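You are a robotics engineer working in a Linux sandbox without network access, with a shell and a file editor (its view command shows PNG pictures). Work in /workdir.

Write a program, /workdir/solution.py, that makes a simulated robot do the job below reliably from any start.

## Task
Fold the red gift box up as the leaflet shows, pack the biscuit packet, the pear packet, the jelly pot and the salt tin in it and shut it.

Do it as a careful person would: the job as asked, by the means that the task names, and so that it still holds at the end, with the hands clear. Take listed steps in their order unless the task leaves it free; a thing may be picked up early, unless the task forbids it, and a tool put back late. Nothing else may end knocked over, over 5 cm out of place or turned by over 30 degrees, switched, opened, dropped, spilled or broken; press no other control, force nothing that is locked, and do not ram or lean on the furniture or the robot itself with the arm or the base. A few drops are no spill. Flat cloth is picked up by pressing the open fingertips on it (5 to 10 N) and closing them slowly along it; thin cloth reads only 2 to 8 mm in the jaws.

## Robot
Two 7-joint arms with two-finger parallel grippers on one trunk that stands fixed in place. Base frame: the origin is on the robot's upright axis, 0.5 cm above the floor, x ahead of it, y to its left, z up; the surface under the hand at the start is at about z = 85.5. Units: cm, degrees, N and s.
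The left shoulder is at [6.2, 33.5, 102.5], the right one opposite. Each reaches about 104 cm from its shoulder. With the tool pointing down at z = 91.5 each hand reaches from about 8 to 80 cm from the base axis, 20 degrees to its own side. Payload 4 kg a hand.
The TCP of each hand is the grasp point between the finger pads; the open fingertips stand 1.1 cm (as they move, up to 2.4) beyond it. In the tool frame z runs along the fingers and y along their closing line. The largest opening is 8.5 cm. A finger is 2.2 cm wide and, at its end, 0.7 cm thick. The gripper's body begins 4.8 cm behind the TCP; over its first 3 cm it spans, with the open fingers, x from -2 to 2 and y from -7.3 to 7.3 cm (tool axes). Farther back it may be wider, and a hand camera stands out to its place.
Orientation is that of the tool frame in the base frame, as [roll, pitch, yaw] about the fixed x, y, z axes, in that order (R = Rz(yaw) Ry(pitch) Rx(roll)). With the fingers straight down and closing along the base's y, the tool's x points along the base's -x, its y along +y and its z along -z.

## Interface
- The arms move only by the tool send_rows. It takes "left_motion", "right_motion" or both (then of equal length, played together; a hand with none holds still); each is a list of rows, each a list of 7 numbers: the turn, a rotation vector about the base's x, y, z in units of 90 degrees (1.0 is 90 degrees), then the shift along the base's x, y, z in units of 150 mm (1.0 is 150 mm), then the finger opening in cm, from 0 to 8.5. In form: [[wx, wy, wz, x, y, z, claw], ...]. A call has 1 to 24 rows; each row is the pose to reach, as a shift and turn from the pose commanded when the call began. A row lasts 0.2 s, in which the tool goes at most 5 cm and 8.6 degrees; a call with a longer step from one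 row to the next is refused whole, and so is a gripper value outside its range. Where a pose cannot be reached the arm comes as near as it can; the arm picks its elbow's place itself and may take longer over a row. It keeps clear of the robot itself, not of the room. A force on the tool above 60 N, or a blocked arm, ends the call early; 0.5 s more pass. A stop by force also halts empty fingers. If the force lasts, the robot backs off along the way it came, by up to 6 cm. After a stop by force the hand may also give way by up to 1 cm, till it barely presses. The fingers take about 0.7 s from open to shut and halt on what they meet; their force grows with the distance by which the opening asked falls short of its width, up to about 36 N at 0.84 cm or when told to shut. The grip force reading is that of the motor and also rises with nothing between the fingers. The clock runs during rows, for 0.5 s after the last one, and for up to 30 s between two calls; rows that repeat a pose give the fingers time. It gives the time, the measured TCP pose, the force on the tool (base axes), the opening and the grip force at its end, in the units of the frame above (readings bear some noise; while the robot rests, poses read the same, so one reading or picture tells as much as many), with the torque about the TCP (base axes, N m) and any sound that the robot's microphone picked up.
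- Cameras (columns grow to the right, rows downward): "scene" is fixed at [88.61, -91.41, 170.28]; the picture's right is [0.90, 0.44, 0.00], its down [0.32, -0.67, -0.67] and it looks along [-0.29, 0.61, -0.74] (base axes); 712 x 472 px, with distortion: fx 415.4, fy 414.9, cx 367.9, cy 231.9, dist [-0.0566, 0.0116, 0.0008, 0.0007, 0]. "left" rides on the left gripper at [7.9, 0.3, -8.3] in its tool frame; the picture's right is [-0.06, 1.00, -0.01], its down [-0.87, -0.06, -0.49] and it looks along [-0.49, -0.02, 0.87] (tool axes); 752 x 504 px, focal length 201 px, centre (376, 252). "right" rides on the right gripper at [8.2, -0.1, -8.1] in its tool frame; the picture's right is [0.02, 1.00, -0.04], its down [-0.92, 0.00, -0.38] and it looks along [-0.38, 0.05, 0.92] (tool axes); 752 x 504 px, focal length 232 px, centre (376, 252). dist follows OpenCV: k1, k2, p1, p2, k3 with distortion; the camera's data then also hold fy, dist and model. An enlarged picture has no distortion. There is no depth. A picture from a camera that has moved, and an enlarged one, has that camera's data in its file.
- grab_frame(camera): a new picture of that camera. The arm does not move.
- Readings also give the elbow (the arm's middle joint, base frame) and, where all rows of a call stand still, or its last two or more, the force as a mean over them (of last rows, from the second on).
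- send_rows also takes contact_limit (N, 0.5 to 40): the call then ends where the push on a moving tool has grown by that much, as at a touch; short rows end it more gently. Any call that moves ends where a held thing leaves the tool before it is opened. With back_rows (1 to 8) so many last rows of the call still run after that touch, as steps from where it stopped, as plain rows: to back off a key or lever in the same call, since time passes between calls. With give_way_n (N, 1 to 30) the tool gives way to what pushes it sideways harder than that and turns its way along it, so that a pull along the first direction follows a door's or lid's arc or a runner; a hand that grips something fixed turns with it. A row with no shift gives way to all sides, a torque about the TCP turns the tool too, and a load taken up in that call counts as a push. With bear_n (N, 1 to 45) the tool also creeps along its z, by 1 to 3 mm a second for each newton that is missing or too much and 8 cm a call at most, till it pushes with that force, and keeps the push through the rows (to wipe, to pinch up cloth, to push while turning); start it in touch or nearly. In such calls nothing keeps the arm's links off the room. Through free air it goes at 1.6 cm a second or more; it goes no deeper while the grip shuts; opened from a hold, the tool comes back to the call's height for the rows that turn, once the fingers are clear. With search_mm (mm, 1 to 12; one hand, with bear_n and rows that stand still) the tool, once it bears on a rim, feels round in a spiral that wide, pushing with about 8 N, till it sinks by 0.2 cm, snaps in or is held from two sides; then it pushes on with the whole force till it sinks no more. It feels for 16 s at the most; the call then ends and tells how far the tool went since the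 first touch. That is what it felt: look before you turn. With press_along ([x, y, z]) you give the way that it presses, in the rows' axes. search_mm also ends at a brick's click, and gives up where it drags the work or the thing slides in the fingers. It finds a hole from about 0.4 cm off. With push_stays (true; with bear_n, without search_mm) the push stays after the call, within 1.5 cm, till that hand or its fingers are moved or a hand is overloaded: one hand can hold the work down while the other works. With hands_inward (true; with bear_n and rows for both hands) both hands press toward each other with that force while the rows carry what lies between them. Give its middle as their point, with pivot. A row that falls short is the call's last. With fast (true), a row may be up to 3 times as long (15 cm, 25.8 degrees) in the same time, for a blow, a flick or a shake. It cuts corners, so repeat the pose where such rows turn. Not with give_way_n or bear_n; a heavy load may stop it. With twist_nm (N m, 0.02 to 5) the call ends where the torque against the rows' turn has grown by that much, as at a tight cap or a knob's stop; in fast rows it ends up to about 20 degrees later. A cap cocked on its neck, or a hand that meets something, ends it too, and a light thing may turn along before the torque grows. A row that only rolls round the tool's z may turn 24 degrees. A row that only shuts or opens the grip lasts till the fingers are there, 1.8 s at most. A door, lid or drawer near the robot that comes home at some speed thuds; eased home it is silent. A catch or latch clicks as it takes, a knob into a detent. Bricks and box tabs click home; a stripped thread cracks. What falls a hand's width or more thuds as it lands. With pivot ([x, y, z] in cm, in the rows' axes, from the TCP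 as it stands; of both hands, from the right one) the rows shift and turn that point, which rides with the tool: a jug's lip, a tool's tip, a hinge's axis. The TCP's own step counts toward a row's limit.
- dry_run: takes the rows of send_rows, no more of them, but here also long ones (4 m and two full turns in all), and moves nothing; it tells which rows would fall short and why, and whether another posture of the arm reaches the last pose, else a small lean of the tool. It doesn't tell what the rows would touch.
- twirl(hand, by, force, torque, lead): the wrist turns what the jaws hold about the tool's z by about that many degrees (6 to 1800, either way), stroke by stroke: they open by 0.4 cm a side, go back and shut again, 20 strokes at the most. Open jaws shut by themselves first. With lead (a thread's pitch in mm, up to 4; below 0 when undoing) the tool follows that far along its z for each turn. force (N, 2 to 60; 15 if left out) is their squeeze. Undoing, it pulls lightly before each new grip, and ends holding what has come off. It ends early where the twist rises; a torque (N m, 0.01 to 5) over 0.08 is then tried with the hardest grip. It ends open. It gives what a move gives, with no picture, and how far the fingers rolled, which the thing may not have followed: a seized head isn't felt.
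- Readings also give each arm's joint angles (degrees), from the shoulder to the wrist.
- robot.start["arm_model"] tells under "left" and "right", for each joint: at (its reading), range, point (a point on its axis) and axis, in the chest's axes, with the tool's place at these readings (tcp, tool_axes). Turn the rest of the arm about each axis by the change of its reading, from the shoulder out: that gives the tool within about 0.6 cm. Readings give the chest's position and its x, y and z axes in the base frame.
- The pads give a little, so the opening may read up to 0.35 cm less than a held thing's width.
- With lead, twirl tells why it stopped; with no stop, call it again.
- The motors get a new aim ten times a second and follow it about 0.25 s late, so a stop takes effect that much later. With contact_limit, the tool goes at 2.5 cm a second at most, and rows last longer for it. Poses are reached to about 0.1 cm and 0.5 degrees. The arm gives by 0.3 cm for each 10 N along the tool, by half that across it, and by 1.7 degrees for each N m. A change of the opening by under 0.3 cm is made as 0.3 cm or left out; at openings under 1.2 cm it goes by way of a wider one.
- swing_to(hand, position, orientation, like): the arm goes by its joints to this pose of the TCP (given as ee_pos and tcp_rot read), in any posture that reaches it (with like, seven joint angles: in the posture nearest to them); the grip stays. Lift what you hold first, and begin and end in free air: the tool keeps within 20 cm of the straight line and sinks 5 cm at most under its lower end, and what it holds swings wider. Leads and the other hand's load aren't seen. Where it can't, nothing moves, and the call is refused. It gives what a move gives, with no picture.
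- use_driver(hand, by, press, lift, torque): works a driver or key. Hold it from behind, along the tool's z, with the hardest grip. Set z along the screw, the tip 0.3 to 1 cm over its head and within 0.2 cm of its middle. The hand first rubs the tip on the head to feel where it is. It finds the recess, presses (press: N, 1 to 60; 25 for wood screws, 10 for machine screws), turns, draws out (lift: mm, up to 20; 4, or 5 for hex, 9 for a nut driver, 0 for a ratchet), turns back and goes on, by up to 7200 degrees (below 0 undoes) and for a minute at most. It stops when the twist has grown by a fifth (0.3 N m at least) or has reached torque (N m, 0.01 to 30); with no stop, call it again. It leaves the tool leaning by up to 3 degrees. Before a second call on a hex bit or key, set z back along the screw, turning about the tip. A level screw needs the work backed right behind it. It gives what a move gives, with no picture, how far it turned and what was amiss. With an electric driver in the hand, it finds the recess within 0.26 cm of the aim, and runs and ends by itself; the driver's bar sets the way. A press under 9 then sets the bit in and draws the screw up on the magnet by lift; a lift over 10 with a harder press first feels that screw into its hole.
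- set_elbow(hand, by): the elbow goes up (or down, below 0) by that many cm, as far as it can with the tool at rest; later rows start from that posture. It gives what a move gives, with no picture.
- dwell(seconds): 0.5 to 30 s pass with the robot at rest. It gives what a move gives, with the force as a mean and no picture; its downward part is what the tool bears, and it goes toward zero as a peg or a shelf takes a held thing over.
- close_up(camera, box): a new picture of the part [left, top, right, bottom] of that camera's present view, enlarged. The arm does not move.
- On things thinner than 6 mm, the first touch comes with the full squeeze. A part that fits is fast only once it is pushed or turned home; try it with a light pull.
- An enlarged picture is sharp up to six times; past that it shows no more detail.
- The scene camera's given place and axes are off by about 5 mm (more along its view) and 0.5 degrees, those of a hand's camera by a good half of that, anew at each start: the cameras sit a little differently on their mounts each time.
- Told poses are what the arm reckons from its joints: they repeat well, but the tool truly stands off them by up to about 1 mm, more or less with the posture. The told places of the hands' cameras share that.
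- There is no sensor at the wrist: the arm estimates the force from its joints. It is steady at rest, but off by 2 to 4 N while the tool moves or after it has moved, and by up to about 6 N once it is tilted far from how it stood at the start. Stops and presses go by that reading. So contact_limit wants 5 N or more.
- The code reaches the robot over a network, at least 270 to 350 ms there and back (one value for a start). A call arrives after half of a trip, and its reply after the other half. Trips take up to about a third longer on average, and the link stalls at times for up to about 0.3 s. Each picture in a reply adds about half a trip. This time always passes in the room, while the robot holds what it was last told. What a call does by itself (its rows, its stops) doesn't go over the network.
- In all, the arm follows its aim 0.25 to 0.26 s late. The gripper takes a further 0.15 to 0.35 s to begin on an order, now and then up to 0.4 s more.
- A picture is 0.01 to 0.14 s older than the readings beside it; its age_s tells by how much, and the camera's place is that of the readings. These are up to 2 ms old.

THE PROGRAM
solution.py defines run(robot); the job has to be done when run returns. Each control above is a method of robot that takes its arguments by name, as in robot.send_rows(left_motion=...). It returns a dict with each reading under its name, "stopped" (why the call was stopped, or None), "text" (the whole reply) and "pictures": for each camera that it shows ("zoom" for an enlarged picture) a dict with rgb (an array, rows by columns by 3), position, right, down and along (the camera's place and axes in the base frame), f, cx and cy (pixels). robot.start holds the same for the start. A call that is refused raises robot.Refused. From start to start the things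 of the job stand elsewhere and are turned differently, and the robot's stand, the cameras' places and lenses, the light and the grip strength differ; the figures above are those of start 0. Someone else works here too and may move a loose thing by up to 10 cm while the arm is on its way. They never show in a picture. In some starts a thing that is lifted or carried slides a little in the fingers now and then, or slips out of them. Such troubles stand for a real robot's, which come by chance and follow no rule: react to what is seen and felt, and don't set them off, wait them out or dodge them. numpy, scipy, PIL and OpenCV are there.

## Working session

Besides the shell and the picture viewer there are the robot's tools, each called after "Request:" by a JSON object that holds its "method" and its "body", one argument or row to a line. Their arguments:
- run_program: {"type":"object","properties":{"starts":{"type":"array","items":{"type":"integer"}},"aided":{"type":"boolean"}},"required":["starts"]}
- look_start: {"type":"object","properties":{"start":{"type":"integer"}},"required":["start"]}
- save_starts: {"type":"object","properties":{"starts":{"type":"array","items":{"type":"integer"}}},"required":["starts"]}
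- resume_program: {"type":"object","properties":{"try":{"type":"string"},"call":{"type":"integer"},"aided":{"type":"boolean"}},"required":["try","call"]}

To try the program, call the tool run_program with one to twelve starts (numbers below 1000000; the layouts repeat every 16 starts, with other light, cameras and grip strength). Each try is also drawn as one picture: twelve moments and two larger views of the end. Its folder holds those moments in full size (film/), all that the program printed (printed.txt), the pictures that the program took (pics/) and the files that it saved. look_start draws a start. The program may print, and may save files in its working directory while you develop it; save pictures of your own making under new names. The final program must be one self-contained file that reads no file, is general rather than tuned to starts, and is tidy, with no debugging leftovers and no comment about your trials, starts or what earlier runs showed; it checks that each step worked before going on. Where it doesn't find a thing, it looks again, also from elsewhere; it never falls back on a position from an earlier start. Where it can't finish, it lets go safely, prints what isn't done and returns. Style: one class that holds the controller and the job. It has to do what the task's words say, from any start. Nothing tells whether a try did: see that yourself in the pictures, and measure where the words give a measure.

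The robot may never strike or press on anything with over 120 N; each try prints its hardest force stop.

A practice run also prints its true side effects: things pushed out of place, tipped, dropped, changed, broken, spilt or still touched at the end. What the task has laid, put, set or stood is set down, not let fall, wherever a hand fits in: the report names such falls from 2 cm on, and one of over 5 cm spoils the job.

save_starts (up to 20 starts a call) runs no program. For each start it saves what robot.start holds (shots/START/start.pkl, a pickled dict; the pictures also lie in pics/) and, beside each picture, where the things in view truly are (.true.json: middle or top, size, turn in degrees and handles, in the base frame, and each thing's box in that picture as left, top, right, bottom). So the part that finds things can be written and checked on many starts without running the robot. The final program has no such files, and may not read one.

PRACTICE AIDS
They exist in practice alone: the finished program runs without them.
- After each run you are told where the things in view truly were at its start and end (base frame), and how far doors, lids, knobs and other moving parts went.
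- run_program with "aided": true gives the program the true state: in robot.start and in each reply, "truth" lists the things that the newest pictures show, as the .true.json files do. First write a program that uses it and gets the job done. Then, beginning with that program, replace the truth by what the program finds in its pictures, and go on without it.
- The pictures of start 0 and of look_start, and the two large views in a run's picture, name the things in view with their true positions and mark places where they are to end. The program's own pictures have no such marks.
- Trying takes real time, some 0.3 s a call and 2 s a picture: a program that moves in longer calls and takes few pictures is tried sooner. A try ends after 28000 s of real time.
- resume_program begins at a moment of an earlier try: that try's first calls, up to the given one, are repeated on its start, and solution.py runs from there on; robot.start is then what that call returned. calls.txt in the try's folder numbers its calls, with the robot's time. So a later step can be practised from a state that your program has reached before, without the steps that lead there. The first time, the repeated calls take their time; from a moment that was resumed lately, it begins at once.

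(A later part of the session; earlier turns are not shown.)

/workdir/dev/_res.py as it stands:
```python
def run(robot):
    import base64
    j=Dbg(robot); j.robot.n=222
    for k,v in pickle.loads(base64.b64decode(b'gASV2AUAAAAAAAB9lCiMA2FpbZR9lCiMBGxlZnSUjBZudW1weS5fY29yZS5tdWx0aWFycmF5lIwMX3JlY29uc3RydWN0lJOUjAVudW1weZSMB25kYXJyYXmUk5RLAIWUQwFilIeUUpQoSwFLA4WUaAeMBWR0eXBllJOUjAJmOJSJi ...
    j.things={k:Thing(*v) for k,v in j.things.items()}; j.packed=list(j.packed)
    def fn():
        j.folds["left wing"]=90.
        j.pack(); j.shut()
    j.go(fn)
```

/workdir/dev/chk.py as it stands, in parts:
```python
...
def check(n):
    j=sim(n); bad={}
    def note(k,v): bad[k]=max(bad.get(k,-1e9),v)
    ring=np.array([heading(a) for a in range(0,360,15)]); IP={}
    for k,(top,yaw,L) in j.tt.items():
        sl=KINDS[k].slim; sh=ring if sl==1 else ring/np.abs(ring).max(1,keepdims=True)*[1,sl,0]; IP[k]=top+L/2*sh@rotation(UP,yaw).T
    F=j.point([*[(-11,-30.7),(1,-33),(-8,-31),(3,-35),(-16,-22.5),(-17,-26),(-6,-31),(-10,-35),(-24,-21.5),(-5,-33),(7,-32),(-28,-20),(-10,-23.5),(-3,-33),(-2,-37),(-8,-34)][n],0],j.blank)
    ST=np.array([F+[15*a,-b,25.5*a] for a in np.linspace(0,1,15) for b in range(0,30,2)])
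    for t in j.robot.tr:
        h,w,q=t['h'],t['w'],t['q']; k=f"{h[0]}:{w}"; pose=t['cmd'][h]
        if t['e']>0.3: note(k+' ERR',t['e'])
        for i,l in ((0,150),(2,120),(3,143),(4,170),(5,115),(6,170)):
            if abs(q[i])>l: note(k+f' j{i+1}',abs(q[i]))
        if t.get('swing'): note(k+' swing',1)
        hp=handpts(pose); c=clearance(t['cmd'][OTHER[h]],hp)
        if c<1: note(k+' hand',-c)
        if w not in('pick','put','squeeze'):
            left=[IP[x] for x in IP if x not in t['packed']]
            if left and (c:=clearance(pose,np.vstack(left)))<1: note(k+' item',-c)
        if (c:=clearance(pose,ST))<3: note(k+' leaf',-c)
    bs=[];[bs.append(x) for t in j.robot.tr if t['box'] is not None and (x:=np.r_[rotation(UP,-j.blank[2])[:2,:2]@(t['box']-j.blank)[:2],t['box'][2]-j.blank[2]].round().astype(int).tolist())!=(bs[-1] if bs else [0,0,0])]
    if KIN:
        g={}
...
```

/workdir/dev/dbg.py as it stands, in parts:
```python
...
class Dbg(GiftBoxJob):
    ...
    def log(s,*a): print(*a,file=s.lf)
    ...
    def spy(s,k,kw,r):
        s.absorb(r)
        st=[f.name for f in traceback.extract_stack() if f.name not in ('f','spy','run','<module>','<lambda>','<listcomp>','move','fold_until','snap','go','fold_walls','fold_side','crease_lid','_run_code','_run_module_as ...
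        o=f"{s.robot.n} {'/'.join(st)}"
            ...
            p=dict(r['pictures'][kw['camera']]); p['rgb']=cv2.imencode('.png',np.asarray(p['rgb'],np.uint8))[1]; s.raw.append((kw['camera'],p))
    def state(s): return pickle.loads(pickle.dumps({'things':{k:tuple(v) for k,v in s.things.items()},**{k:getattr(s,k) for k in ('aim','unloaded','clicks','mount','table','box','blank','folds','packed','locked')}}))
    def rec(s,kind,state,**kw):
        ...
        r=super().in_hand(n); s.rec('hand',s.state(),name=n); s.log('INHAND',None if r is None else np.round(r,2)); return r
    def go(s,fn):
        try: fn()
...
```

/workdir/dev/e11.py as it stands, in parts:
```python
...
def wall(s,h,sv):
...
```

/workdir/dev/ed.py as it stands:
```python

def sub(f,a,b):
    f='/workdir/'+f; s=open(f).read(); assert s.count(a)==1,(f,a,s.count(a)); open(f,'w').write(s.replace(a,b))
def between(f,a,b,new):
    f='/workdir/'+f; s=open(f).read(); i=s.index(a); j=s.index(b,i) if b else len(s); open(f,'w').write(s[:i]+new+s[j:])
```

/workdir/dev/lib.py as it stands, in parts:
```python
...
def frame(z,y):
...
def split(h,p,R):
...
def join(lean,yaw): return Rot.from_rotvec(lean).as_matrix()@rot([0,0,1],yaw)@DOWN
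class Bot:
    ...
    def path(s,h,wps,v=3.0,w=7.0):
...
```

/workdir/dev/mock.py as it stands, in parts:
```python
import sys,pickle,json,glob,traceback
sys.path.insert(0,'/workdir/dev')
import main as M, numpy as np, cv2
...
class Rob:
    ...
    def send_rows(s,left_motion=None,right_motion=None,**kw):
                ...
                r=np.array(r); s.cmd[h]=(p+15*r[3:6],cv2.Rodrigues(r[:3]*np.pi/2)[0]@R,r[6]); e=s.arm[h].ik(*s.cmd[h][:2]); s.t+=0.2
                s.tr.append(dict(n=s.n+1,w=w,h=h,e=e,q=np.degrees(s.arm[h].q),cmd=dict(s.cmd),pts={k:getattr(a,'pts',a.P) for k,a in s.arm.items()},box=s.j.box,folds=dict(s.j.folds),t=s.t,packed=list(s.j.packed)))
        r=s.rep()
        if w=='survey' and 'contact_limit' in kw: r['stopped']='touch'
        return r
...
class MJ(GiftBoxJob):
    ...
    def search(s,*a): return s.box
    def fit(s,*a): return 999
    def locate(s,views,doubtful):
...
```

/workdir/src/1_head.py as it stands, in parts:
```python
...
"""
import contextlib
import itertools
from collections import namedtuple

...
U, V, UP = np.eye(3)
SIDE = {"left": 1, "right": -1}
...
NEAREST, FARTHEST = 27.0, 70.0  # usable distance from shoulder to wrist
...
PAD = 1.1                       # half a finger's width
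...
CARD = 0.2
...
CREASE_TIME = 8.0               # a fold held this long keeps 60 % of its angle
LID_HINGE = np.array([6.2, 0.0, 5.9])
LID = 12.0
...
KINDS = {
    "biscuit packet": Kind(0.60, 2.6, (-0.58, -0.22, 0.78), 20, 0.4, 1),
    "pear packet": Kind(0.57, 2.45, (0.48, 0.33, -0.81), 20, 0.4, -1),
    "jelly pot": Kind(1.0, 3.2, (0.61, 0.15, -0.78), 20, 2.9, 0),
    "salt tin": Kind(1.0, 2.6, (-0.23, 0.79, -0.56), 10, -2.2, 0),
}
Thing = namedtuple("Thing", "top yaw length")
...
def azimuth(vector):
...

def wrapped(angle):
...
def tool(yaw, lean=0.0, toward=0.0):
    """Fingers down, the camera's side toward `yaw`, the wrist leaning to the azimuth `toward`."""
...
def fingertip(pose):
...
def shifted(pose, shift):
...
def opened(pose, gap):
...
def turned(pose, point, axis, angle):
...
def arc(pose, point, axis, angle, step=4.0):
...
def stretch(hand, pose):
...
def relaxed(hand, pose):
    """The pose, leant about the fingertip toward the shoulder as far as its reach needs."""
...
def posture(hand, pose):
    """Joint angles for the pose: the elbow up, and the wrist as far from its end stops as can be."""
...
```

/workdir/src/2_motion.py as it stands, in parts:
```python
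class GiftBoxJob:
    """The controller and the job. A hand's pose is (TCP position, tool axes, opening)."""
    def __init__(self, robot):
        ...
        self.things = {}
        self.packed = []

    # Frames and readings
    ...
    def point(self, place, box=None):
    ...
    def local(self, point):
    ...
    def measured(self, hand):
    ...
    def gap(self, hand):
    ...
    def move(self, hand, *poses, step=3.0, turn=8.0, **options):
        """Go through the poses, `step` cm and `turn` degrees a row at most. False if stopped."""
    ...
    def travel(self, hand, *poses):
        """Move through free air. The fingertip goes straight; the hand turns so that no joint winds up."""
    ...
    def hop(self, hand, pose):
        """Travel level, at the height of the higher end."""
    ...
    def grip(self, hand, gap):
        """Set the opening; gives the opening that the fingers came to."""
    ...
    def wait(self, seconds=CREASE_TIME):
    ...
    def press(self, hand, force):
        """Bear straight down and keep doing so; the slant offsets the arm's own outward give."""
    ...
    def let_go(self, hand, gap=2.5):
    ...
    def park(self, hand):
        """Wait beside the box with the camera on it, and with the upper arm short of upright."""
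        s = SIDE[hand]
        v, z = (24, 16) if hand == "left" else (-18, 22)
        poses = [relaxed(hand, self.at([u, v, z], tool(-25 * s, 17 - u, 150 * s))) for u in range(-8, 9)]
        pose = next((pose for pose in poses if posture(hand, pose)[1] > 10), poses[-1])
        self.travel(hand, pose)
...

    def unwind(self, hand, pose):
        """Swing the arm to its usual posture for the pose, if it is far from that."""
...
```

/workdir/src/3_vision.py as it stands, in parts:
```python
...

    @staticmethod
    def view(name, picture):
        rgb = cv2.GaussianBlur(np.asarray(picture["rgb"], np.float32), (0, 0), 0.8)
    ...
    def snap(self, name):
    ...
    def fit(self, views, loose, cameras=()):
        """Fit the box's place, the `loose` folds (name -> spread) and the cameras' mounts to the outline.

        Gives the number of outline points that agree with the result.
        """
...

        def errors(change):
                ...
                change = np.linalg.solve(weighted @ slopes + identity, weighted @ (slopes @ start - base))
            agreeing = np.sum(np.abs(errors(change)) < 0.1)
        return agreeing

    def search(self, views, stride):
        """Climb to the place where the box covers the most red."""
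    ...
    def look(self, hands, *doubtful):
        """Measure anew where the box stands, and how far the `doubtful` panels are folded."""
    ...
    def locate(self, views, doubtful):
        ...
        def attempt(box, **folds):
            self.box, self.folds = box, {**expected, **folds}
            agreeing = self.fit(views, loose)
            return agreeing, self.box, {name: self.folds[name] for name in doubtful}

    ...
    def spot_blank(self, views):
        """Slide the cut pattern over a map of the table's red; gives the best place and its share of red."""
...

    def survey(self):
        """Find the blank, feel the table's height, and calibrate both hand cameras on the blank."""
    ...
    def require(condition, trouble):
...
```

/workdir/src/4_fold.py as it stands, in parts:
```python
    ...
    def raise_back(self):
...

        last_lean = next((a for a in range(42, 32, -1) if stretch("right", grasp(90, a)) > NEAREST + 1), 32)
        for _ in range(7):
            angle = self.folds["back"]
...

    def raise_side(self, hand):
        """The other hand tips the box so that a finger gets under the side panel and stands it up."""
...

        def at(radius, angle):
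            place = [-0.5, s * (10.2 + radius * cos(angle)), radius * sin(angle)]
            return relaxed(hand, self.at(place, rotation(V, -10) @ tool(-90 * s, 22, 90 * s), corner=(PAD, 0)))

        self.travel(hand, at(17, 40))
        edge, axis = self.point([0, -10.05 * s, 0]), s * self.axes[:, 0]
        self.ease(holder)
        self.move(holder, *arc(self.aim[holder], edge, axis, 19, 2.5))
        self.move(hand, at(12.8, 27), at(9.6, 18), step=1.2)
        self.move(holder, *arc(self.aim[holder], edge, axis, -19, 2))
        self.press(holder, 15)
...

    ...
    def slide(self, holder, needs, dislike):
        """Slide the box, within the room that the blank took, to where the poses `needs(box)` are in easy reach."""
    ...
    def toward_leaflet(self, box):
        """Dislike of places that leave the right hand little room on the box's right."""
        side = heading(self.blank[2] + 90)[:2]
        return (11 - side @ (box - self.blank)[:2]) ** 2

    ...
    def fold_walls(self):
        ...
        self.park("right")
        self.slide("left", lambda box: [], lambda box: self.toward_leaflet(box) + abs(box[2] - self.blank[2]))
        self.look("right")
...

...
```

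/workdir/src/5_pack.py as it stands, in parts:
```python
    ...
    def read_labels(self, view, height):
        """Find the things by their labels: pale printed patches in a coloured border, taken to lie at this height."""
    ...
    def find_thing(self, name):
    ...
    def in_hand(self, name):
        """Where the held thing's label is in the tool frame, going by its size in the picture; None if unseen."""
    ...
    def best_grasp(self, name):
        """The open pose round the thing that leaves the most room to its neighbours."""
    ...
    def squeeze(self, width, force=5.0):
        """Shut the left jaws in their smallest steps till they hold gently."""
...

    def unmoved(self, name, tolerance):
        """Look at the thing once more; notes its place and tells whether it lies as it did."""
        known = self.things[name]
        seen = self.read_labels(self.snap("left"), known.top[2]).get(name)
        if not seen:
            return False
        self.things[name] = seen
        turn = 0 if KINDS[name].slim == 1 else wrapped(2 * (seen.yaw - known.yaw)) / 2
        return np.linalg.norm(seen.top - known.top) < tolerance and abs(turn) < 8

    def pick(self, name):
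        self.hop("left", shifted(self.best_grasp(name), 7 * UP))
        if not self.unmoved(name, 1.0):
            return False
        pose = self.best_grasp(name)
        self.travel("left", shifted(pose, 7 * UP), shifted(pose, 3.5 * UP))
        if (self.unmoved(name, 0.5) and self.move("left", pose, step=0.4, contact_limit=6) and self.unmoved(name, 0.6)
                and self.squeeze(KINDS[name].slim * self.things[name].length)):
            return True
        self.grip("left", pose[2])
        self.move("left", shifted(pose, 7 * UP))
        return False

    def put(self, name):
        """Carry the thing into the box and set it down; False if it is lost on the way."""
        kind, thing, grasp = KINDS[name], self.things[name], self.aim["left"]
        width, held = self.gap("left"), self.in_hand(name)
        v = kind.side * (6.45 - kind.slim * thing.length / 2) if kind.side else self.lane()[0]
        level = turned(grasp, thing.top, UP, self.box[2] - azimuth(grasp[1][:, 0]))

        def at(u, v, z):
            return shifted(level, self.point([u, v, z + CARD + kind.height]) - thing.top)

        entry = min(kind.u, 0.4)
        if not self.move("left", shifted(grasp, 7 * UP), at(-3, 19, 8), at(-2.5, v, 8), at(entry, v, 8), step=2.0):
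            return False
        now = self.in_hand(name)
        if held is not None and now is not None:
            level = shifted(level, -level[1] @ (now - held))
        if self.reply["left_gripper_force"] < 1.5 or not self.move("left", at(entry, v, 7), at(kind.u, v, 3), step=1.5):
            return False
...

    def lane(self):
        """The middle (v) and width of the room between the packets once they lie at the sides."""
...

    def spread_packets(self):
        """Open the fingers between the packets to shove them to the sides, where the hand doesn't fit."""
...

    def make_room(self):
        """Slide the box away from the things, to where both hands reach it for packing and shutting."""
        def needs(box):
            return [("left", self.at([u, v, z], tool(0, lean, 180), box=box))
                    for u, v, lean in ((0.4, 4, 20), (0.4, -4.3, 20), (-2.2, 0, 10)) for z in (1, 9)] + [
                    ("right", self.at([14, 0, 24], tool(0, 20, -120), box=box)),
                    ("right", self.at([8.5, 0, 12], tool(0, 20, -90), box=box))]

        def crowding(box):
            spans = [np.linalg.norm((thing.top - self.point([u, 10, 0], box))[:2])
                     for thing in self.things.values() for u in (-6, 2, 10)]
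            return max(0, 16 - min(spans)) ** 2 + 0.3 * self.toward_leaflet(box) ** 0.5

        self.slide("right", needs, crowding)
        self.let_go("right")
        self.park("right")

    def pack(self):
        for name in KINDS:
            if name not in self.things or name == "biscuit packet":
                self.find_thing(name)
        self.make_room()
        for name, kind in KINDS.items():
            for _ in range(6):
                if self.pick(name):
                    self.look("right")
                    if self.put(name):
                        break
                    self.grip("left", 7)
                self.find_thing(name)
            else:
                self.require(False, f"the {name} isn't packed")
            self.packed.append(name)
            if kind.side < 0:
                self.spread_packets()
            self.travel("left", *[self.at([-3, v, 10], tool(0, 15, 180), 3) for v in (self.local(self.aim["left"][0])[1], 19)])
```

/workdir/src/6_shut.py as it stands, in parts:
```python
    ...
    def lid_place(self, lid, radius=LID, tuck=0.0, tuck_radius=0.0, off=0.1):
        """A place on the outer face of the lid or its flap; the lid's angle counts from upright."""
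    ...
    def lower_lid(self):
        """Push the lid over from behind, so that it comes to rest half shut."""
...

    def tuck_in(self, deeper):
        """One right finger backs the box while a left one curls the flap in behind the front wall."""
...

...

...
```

```bash
cd /workdir && cat runs/042_start0/log.txt | sed -e 's/ J\[[^]]*\]//; s/_run_module_as_main.//; s/ box\[[^]]*\]t0//' | cut -c1-170 | sed -n 222,290p
```

```text
LOOK [-1.61, -0.75, -10.64] moved [1.9, 1.1, 11.8] [('LW', 90, 89.3)]
202 fold_tuck/travel l[4.4,2.0,25.4] F[2,1,3] g6.98 D57
203 fold_tuck l[4.8,2.0,20.8] F[2,0,2] g6.98 D55
204 fold_tuck/grip l[4.8,1.6,20.3] F[2,2,2] g0.58 D55 TF=13 box[-1.9,-0.6,-9.6]t1
205 fold_tuck/grip l[4.8,1.6,20.4] F[2,2,2] g4.0 D55 LID=1 TF=0
206 fold_tuck l[4.2,7.1,27.4] F[0,1,1] g4.0 D57
207 fold_tuck/look
LOOK [-0.19, -0.3, 1.23] moved [-1.2, -0.7, -11.9] [('LID', -2, 0.8), ('TF', -1, 0.5)]
208 fold_tuck/travel l[7.6,1.9,25.3] F[1,2,1] g6.98 D66
209 fold_tuck l[7.2,2.0,20.9] F[0,2,3] g6.98 D64
210 fold_tuck/grip l[7.1,1.5,20.3] F[0,2,3] g0.22 D64 LID=-4
211 fold_tuck l[13.4,1.8,15.1] F[-1,-2,4] g0.22 D41 LID=-45 TF=106
212 fold_tuck/wait
213 fold_tuck l[11.0,2.0,18.2] F[1,-3,3] g0.22 D51 LID=-30 TF=63
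214 fold_tuck/grip l[11.0,2.2,18.3] F[1,-1,3] g4.0 D51 LID=-24 TF=61
215 fold_tuck l[7.4,7.7,24.5] F[1,0,3] g4.0 D50
216 fold_tuck/look
LOOK [-0.45, -0.09, 1.25] moved [0.3, -0.1, -0.0] [('LID', -28, None), ('TF', 61, 61.0)]
217 hop/travel l[-2.4,21.4,24.7] F[1,0,0] g0.0 D58
218 sight_things/sight_things
219 hop/travel l[-1.1,31.2,24.7] F[0,-2,0] g0.0 D58
220 sight_things/sight_things
SIGHT pear[-0.06, -0.23, 0.13]L-0.20y-0 salt[0.04, -0.16, 0.18]L0.04 bisc[-0.03, -0.2, 0.07]L-0.10y-1 jell[-0.12, -0.14, 0.09]L0.00
221 slide/ease r[-2.4,-10.1,2.7] F[-1,0,3] g0.65 D39
222 make_room/slide r[-2.3,-19.4,2.8] F[-1,-2,0] g0.65 D34 RI=84
223 slide/press r[-2.4,-10.1,2.7] F[-1,-1,12] g0.65 D33 RT=96
224 let_go/ease r[-2.5,-10.2,2.7] F[-1,-1,0] g0.65 D33
225 let_go/grip r[-2.5,-10.2,2.8] F[-1,-1,-1] g2.52 D33
226 make_room/let_go r[-4.4,-10.2,12.2] F[-1,0,-1] g2.52 D37
227 park/travel r[-10.0,-14.9,22.0] F[1,0,0] g0.0 D53
228 hop/travel l[5.8,34.6,9.8] F[1,-1,0] g6.73 D48
229 unmoved/unmoved
UNMOVED True bisc[-0.03, -0.1, 0.07]L-0.09y-1
230 pick/travel l[5.7,34.7,6.3] F[0,-1,1] g6.73 D47
231 unmoved/unmoved
UNMOVED True bisc[-0.01, -0.1, 0.07]L-0.12y-1
232 pick l[5.8,34.7,2.8] F[0,-2,0] g6.73 D45
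233 unmoved/unmoved
UNMOVED True bisc[0.0, -0.08, 0.07]L-0.12y-1
234 squeeze/grip l[5.9,34.7,2.4] F[0,-2,0] g4.82 D45
235 squeeze/grip l[5.9,34.7,2.4] F[0,-2,0] g4.68/4.1 D45
236 look
LOOK [0.35, 0.11, 0.19] moved [-0.9, -0.4, 0.4] []
237 in_hand/in_hand
INHAND [0.25 0.04 0.66]
238 put l[0.6,4.1,9.4] F[-1,-2,0] g4.68/3.6 D57 bisc[0.3,4.2,9.5]y0t0
239 in_hand/in_hand
INHAND [0.29 0.02 0.62]
240 put l[0.6,4.1,4.2] F[0,0,1] g4.68/4.6 D55 bisc[0.3,4.1,4.3]y0t0
241 put l[0.6,4.1,1.4] F[0,-2,0] g4.68/4.8 D54 bisc[0.4,4.1,1.5]y0t0
242 put/grip l[0.6,4.1,1.5] F[0,-2,1] g5.54 D54 bisc[0.3,4.4,1.5]y-1t0
243 put l[0.6,4.1,9.4] F[0,0,0] g5.54 D57
244 unmoved/unmoved
UNMOVED True bisc[-0.11, -0.08, 0.09]L-0.06y0
Traceback (most recent call last):
  File "solution.py", line 1219, in go
    try: fn()
         ~~^^
  File "solution.py", line 1138, in run
    self.pack()
    ~~~~~~~~~^^
  File "solution.py", line 1071, in pack
    self.packed.append(name)
    ^^^^^^^^^^^^^^^^^^
AttributeError: 'dict' object has no attribute 'append'
```

```bash
cd /workdir && cat > /tmp/e.py <<'EOF'
import sys; sys.path.insert(0,'/workdir/dev')
from ed import *
sub('src/2_motion.py','(-18, 22)','(-18, 24)')
sub('src/2_motion.py','''        pose = next((pose for pose in poses if posture(hand, pose)[1] > 10), poses[-1])''',
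'''        pose = next((p for p in poses if posture(hand, p)[1] > 10 and stretch(hand, p) > NEAREST + 5), poses[-1])''')
sub('src/4_fold.py','tool(-90 * s, 22, 90 * s)','tool(-90 * s, 20, 90 * s)')
sub('src/4_fold.py','self.travel(hand, at(17, 40))','self.travel(hand, at(16.5, 44))')
sub('src/4_fold.py','self.move(hand, at(12.8, 27), at(9.6, 18), step=1.2)','self.move(hand, at(12.6, 33), at(9.7, 21), step=1.2)')
sub('src/4_fold.py','return (11 - side','return (12 - side')
sub('src/4_fold.py','''        self.slide("left", lambda box: [], lambda box: self.toward_leaflet(box) + abs(box[2] - self.blank[2]))''',
'''        self.slide("left", lambda box: [("right", self.at([0, -v, 6], tool(0, 30, toward), box=box))
                                        for v, toward in ((21, -135), (10, 180))], self.toward_leaflet)''')
sub('src/3_vision.py','''        Gives the number of outline points that agree with the result.''','''        Gives for each view the number of outline points that agree with the result.''')
sub('src/3_vision.py','''            agreeing = np.sum(np.abs(errors(change)) < 0.1)
        return agreeing''','''            agreeing = np.abs(errors(change)) < 0.1
        return [part.sum() for part in np.split(agreeing, np.cumsum([len(match[0]) for match in matches])[:-1])]''')
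sub('src/3_vision.py','agreeing = self.fit(views, loose)','agreeing = sum(self.fit(views, loose))')
between('src/3_vision.py','    def survey(','    @staticmethod\n    def require','''    def feel_table(self):
        self.travel("right", self.at([0, 0, 3.5], tool(0)))
        self.require(not self.move("right", self.at([0, 0, -3], tool(0)), step=0.3, contact_limit=6),
                     "the table isn't felt")
        self.press("right", 8)
        self.table = fingertip(self.measured("right"))[2] - CARD
        self.let_go("right", 0)

    def measure_blank(self):
        """Fit the blank and both hand cameras to views from several sides; False if they disagree."""
        views = []
        for place, axes in (([-7, -2, 19], tool(0, 12, 180)), ([3, -6, 17], tool(80))):
            self.travel("right", self.at(place, axes))
            views.append(self.snap("right"))
        self.box = self.search(views[-1:], 4.0)
        self.fit(views[-1:], {})
        self.feel_table()
        views.append(self.snap("right"))
        self.park("right")
        for place, axes in (([-4, 12, 17], tool(-20, 30, 140)), ([3, 8, 14], tool(30, 30, 110)),
                            ([4.5, 5.5, 10], tool(90, 35, 90))):
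            self.travel("left", relaxed("left", self.at(place, axes)))
            views.append(self.snap("left"))
        return min(self.fit(views, {}, tuple(SIDE))) > 80

    def survey(self):
        """Find the blank, the table's height and, roughly, the things."""
        views = {name: self.view(name, picture) for name, picture in self.robot.start["pictures"].items()}
        for hand, s in SIDE.items():
            self.unwind(hand, (np.array([40.0, 5 + 18 * s, 115]), tool(-25 * s), 0.0))
        for _ in range(3):
            self.box, share = self.spot_blank(views.values())
            if share > 0.35 and self.measure_blank():
                self.blank = self.box.copy()
                self.things = self.read_labels(views["left"], self.table + 4)
                return
            for hand, s in SIDE.items():
                self.travel(hand, (np.array([45.0, 18 * s, 115]), tool(-25 * s), 0.0))
            views = {name: self.snap(name) for name in views}
        self.require(False, "the flat box isn't to be seen")

''')
sub('src/1_head.py','''        self.packed = []
''','''        self.held = None
        self.done = []
''')
between('src/5_pack.py','    def unmoved(','    def lane(','''    def unmoved(self, name, tolerance):
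        """Look at the thing once more; notes its place and tells whether it lies as it did."""
        known = self.things[name]
        seen = self.read_labels(self.snap("left"), known.top[2]).get(name)
        if not seen:
            return False
        self.things[name] = seen._replace(length=known.length)
        turn = 0 if KINDS[name].slim == 1 else wrapped(2 * (seen.yaw - known.yaw)) / 2
        return np.linalg.norm(seen.top - known.top) < tolerance and abs(turn) < 8

    def pick(self, name):
        self.hop("left", shifted(self.best_grasp(name), 7 * UP))
        if not self.unmoved(name, 1.0):
            return False
        pose = self.best_grasp(name)
        self.travel("left", shifted(pose, 7 * UP), shifted(pose, 3.5 * UP))
        if (self.unmoved(name, 0.5) and self.move("left", pose, step=0.4, contact_limit=6) and self.unmoved(name, 0.6)
                and self.squeeze(KINDS[name].slim * self.things[name].length)):
            self.held = name
            return True
        self.grip("left", pose[2])
        self.move("left", shifted(pose, 7 * UP))
        return False

    def carry(self, *poses):
        """Move the held thing; False if it has slipped out."""
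        arrived = self.move("left", *poses, step=1.8)
        if self.reply["left_gripper_force"] < 2 and not self.squeeze(self.aim["left"][2] - 0.41):
            self.held = None
            return False
        self.require(arrived, f"the way of the {self.held} is blocked")
        return True

    def set_down(self, pose):
        """Lower the held thing to the pose, or till it touches, and open just clear of it."""
        self.move("left", opened(pose, self.aim["left"][2]), step=0.3, contact_limit=6)
        self.grip("left", self.gap("left") + 0.8)
        self.held = None

    def put(self, name):
        """Carry the thing into the box and set it down; False unless it is then seen in its place."""
        kind, thing, grasp = KINDS[name], self.things[name], self.aim["left"]
        held = self.in_hand(name)
        v = kind.side * (6.45 - kind.slim * thing.length / 2) if kind.side else self.lane()[0]
        level = turned(grasp, thing.top, UP, self.box[2] - azimuth(grasp[1][:, 0]))

        def at(u, v, z):
            return opened(shifted(level, self.point([u, v, z + CARD + kind.height]) - thing.top), self.aim["left"][2])

        entry, outside = min(kind.u, 0.4), np.clip(self.local(thing.top)[1], v, 19)
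        if not self.carry(shifted(grasp, (at(0, 0, 8)[0] - grasp[0]) * UP), at(-3, outside, 8), at(-2.5, v, 8), at(entry, v, 8)):
            return False
        now = self.in_hand(name)
        if held is not None and now is not None:
            level = shifted(level, -level[1] @ (now - held))
        self.look("right")
        if not self.carry(at(entry, v, 7), at(kind.u, v, 3)):
            return False
        self.set_down(at(kind.u, v, 0))
        self.move("left", at(kind.u, v, 3), at(entry, v, 8), step=1.5)
        self.things[name] = Thing(self.point([kind.u, v, CARD + kind.height]), self.box[2], thing.length)
        return self.unmoved(name, 1.5)

''')
between('src/5_pack.py','    def make_room(',None,'''    def make_room(self):
        """Slide the box away from the things, to where both hands reach it for packing and shutting."""
        def needs(box):
            return [("left", self.at([u, v, z], tool(0, lean, 180), box=box))
                    for u, v, lean in ((0.4, 4, 20), (0.4, -4.3, 20), (-2.2, 0, 10)) for z in (1, 9)] + [
                    ("right", self.at([14, 0, 24], tool(0, 20, -120), box=box)),
                    ("right", self.at([8.5, 0, 12], tool(0, 20, -90), box=box))]

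        def crowding(box):
            spans = [np.linalg.norm((thing.top - self.point([u, 10, 0], box))[:2])
                     for thing in self.things.values() for u in (-6, 2, 10)]
            return max(0, 16 - min(spans)) ** 2 + 0.3 * self.toward_leaflet(box) ** 0.5

        self.find_thing(next(iter(KINDS)))
        for name in KINDS:
            if name not in self.things:
                self.find_thing(name)
        self.slide("right", needs, crowding)
        self.let_go("right")
        self.park("right")
        self.look("right")

    def pack(self, name):
        for _ in range(6):
            if self.pick(name) and self.put(name):
                break
            self.move("left", shifted(self.aim["left"], 6 * UP))
            self.find_thing(name)
        else:
            self.require(False, f"the {name} doesn't come to lie in the box")
        if KINDS[name].side < 0:
            self.spread_packets()
        self.travel("left", *[self.at([-3, v, 10], tool(0, 15, 180), 3) for v in (self.local(self.aim["left"][0])[1], 19)])

''')
between('src/6_shut.py','    def tuck_in(',None,'''    def lid_tool(self):
        """The left tool's axes for work on the lid, in the box frame."""
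        return self.axes.T @ relaxed("left", self.at([-3, 0, 16], tool(0, 20, 120)))[1]

    def tuck_in(self, deeper):
        """One right finger backs the box while a left one curls the flap in behind the front wall."""
        def at(lid, tuck, radius=3.0, off=0.1 - deeper):
            return self.at(self.lid_place(lid, LID, tuck, radius, off), self.lid_tool(), corner=(PAD, 0))

        stops = [self.at([u, 0, z], tool(0, 20, -90)) for u, z in ((8.7, 14), (8.7, 3), (7.5, 3))]
        self.travel("right", stops[0])
        self.move("right", *stops, step=1.5)
        self.travel("left", at(50, 62, off=5))
        self.move("left", *[at(*angles) for angles in ((50, 62), (54, 70), (58, 80), (59, 95), (60, 109), (66, 109),
                                                       (71, 109), (72, 100), (72, 90))], step=0.5)
        self.move("left", at(72, 90, 3, 1.5), at(72, 90, -6, 1.5), step=1.5)
        self.move("right", *stops[1::-1], step=2.0)
        self.folds.update(lid=76.0, tuck=95.0)

    def press_lid(self):
        def at(lid):
            return self.at(self.lid_place(lid, 11), self.lid_tool(), corner=(-PAD, 0))

        self.travel("left", at(50))
        self.move("left", *[at(a) for a in (70, 78, 84, 88, 90, 92)], step=0.5)
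        self.wait()
        self.move("left", at(50), step=1.5)
        self.folds.update(lid=91.0, tuck=88.0)

    def lid_angle(self):
        self.park("right")
        self.park("left")
        self.look("left right", "lid")
        return self.folds["lid"]

    def shut(self):
        self.lid_angle()
        for deeper in (0, 0.3, 0.6, 0.3):
            if self.folds["lid"] < 40:
                self.lower_lid()
                if self.lid_angle() < 40:
                    continue
            self.tuck_in(deeper)
            if self.lid_angle() > 68:
                self.press_lid()
                if self.lid_angle() > 86:
                    return
        self.require(False, "the lid doesn't stay shut")

''')
open('/workdir/src/9_tail.py','w').write('''    # The job

    def give_up(self):
        """Set down what is held and take both hands off."""
        with contextlib.suppress(self.robot.Refused):
            if self.held:
                self.set_down(shifted(self.aim["left"], (self.table - fingertip(self.aim["left"])[2]) * UP))
            for hand in SIDE:
                self.let_go(hand, max(2.5, self.aim[hand][2]))

    def run(self):
        steps = {"find the box": self.survey, "fold its walls": self.fold_walls, "crease its lid": self.crease_lid,
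                 "make room for packing": self.make_room,
                 **{f"pack the {name}": functools.partial(self.pack, name) for name in KINDS},
                 "shut the box": self.shut}
        try:
            for what, step in steps.items():
                step()
                self.done.append(what)
        except (RuntimeError, self.robot.Refused) as trouble:
            self.give_up()
            print(f"Stopped: {trouble}. Not done: {', '.join(what for what in steps if what not in self.done)}.")
        else:
            print("The box is folded, packed and shut.")


def run(robot):
    GiftBoxJob(robot).run()
''')
sub('src/1_head.py','import contextlib\n','import contextlib\nimport functools\n')
sub('dev/dbg.py',"'packed','locked'","'done','held','locked'")
sub('res',"; j.packed=list(j.packed)","")
sub('dev/dbg.py',"'_run_module_as_main','fn'","'_run_module_as_main','fn','<genexpr>'")
sub('dev/dbg.py',"    def go(s,fn):","""    def fit(s,views,loose,cameras=()):
        r=super().fit(views,loose,cameras)
        if cameras: s.log('FIT',[int(x) for x in r])
        return r
    def give_up(s):
        s.log(traceback.format_exc()); s.rec('fail',s.state()); super().give_up()
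    def go(s,fn):""")
sub('dev/mock.py',"packed=list(s.j.packed)","packed=[x[9:] for x in s.j.done]")
sub('dev/mock.py',"w=='survey'","w=='feel_table'")
sub('dev/mock.py',"def fit(s,*a): return 999","def fit(s,*a): return [999]")
sub('dev/chk.py',"('pick','put','squeeze')","('pick','put','squeeze','carry','set_down')")
EOF
python3 /tmp/e.py && ./build && cd dev && OMP_NUM_THREADS=1 python3 chk.py && KIN=0 SKIP="r:pry hand,r:raise_front hand,l:tuck_in hand" OMP_NUM_THREADS=1 python3 chk.py
```

```text
Traceback (most recent call last):
  File "/tmp/e.py", line 60, in <module>
    sub('src/1_head.py','''        self.packed = []
    ~~~^^^^^^^^^^^^^^^^^^^^^^^^^^^^^^^^^^^^^^^^^^^^
  File "/workdir/dev/ed.py", line 3, in sub
    f='/workdir/'+f; s=open(f).read(); assert s.count(a)==1,(f,a,s.count(a)); open(f,'w').write(s.replace(a,b))
                                              ^^^^^^^^^^^^^
AssertionError: ('/workdir/src/1_head.py', '        self.packed = []\n', 0)
```

```bash
cd /workdir && python3 - <<'EOF'
s=open('/tmp/e.py').read()
i=s.index("sub('src/1_head.py','''        self.packed")
exec("import sys; sys.path.insert(0,'/workdir/dev')\nfrom ed import *\n"+s[i:].replace("sub('src/1_head.py','''        self.packed","sub('src/2_motion.py','''        self.packed"))
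EOF
./build && cd dev && OMP_NUM_THREADS=1 python3 chk.py | grep -v "^The box" && KIN=0 SKIP="r:pry hand,r:raise_front hand,l:tuck_in hand" OMP_NUM_THREADS=1 python3 chk.py | grep -v "^The box"
```

```text
0 t739 
1 t761 r:raise_side(j4,ERR=0.4) r:park(j3,j4,ERR=2.9,swing)
2 t759 r:let_go(j3) r:park(j3,swing)
3 t761 r:raise_side(j4,ERR=0.7) r:park(j3,ERR=3.0,j4,j7,swing)
4 t765 
5 t765 r:let_go(j3) r:park(j3,swing)
6 t742 
7 t758 
8 t740 
9 t742 
10 t757 r:raise_side(j4,ERR=0.7) r:park(j4,ERR=1.3,j5,j7,swing)
11 t774 r:park(swing)
12 t739 r:raise_back(j6,ERR=0.4)
13 t757 r:park(swing,j3) r:let_go(j3)
14 t743 
15 t779 
0 t739 [[0,12,0],[0,2,0]] l:sweep_ear item 0.2; l:roll_side item -0.5; l:raise_side item -0.4; l:let_go item -0.9
1 t761 [[1,11,10],[1,11,15],[3,7,15]] 
2 t759 [[1,11,0],[0,12,0],[0,12,-5],[1,2,-35]] l:sweep_ear item -0.4
3 t761 [[2,11,10],[0,11,40],[0,10,25]] 
4 t765 [[0,12,0],[0,12,-5],[1,11,20],[-3,11,-20]] r:park leaf -0.8; r:sweep_ear leaf -0.6; r:pry leaf -0.4; r:raise_side leaf 0.8; r:roll_side leaf 0.7; r:fold_wing leaf -1.0
5 t765 [[0,12,0],[0,12,-5],[1,0,-35]] l:sweep_ear item 0.4; l:roll_side item -0.4
6 t742 [[0,12,0],[0,4,-5]] 
7 t758 [[0,12,0],[-2,3,-5]] l:sweep_ear item -0.9
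8 t740 [[0,12,0],[2,11,0],[2,9,-5]] r:pry leaf -3.0; r:raise_side leaf -1.5; r:park leaf -1.6; r:roll_side leaf -0.3
9 t742 [[0,12,0],[1,4,0]] l:sweep_ear item -0.3; l:roll_side item -0.7
10 t757 [[2,11,0],[0,12,0],[0,11,40],[-1,8,30]] 
11 t774 [[0,12,0],[0,11,-10],[1,11,0],[5,9,-40]] r:raise_side leaf -2.6; r:park leaf -2.2; r:roll_side leaf -2.4
12 t739 [[0,12,0],[3,4,0]] r:park leaf -2.7; r:sweep_ear leaf -2.2; r:pry leaf -1.3; r:raise_side leaf -0.7; r:roll_side leaf -2.2
13 t757 [[0,12,0],[1,11,20],[-3,6,-5]] 
14 t743 [[0,12,0],[-1,9,40],[-3,11,-20]] 
15 t779 [[0,12,0],[0,12,-5],[-2,6,-30]] 
```

```bash
cd /workdir && cat > /tmp/e.py <<'EOF'
import sys; sys.path.insert(0,'/workdir/dev')
from ed import *
sub('src/4_fold.py','''        last_lean = next((a for a in range(42, 32, -1) if stretch("right", grasp(90, a)) > NEAREST + 1), 32)''',
'''        last_lean = next((a for a in range(42, 32, -1)
                          if stretch("right", self.tipping("right", grasp(90, a), TIP)[-1]) > NEAREST - 1.5), 32)''')
sub('src/4_fold.py','''    def raise_side(''','''    def tipping(self, holder, pose, angle):
        """The holding hand's way to tip the box over the floor's edge on its own side."""
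        s = SIDE[holder]
        return arc(pose, self.point([0, 10.05 * s, 0]), -s * self.axes[:, 0], angle, 2.2)

    def raise_side(''')
sub('src/4_fold.py','''        edge, axis = self.point([0, -10.05 * s, 0]), s * self.axes[:, 0]
''','')
sub('src/4_fold.py','*arc(self.aim[holder], edge, axis, 19, 2.5)','*self.tipping(holder, self.aim[holder], TIP)')
sub('src/4_fold.py','*arc(self.aim[holder], edge, axis, -19, 2)','*self.tipping(holder, self.aim[holder], -TIP)')
sub('src/1_head.py','LID_HINGE =','TIP = 19.0                      # how far the box is tipped to get under a side panel\nLID_HINGE =')
EOF
python3 /tmp/e.py && ./build && cd dev && OMP_NUM_THREADS=1 python3 chk.py '[1,2,3,10,12,5]'| grep -v "^The box"
```

```text
1 t761 r:raise_side(j4) r:park(j3,ERR=5.1,j4,swing)
2 t759 r:let_go(j3) r:park(j3,swing)
3 t761 r:raise_side(j4,ERR=0.7) r:park(j3,ERR=2.9,j4,j7,swing)
10 t743 
12 t745 r:raise_back(j6,ERR=0.4,j4) r:park(swing)
5 t765 r:let_go(j3) r:park(j3,swing)
```

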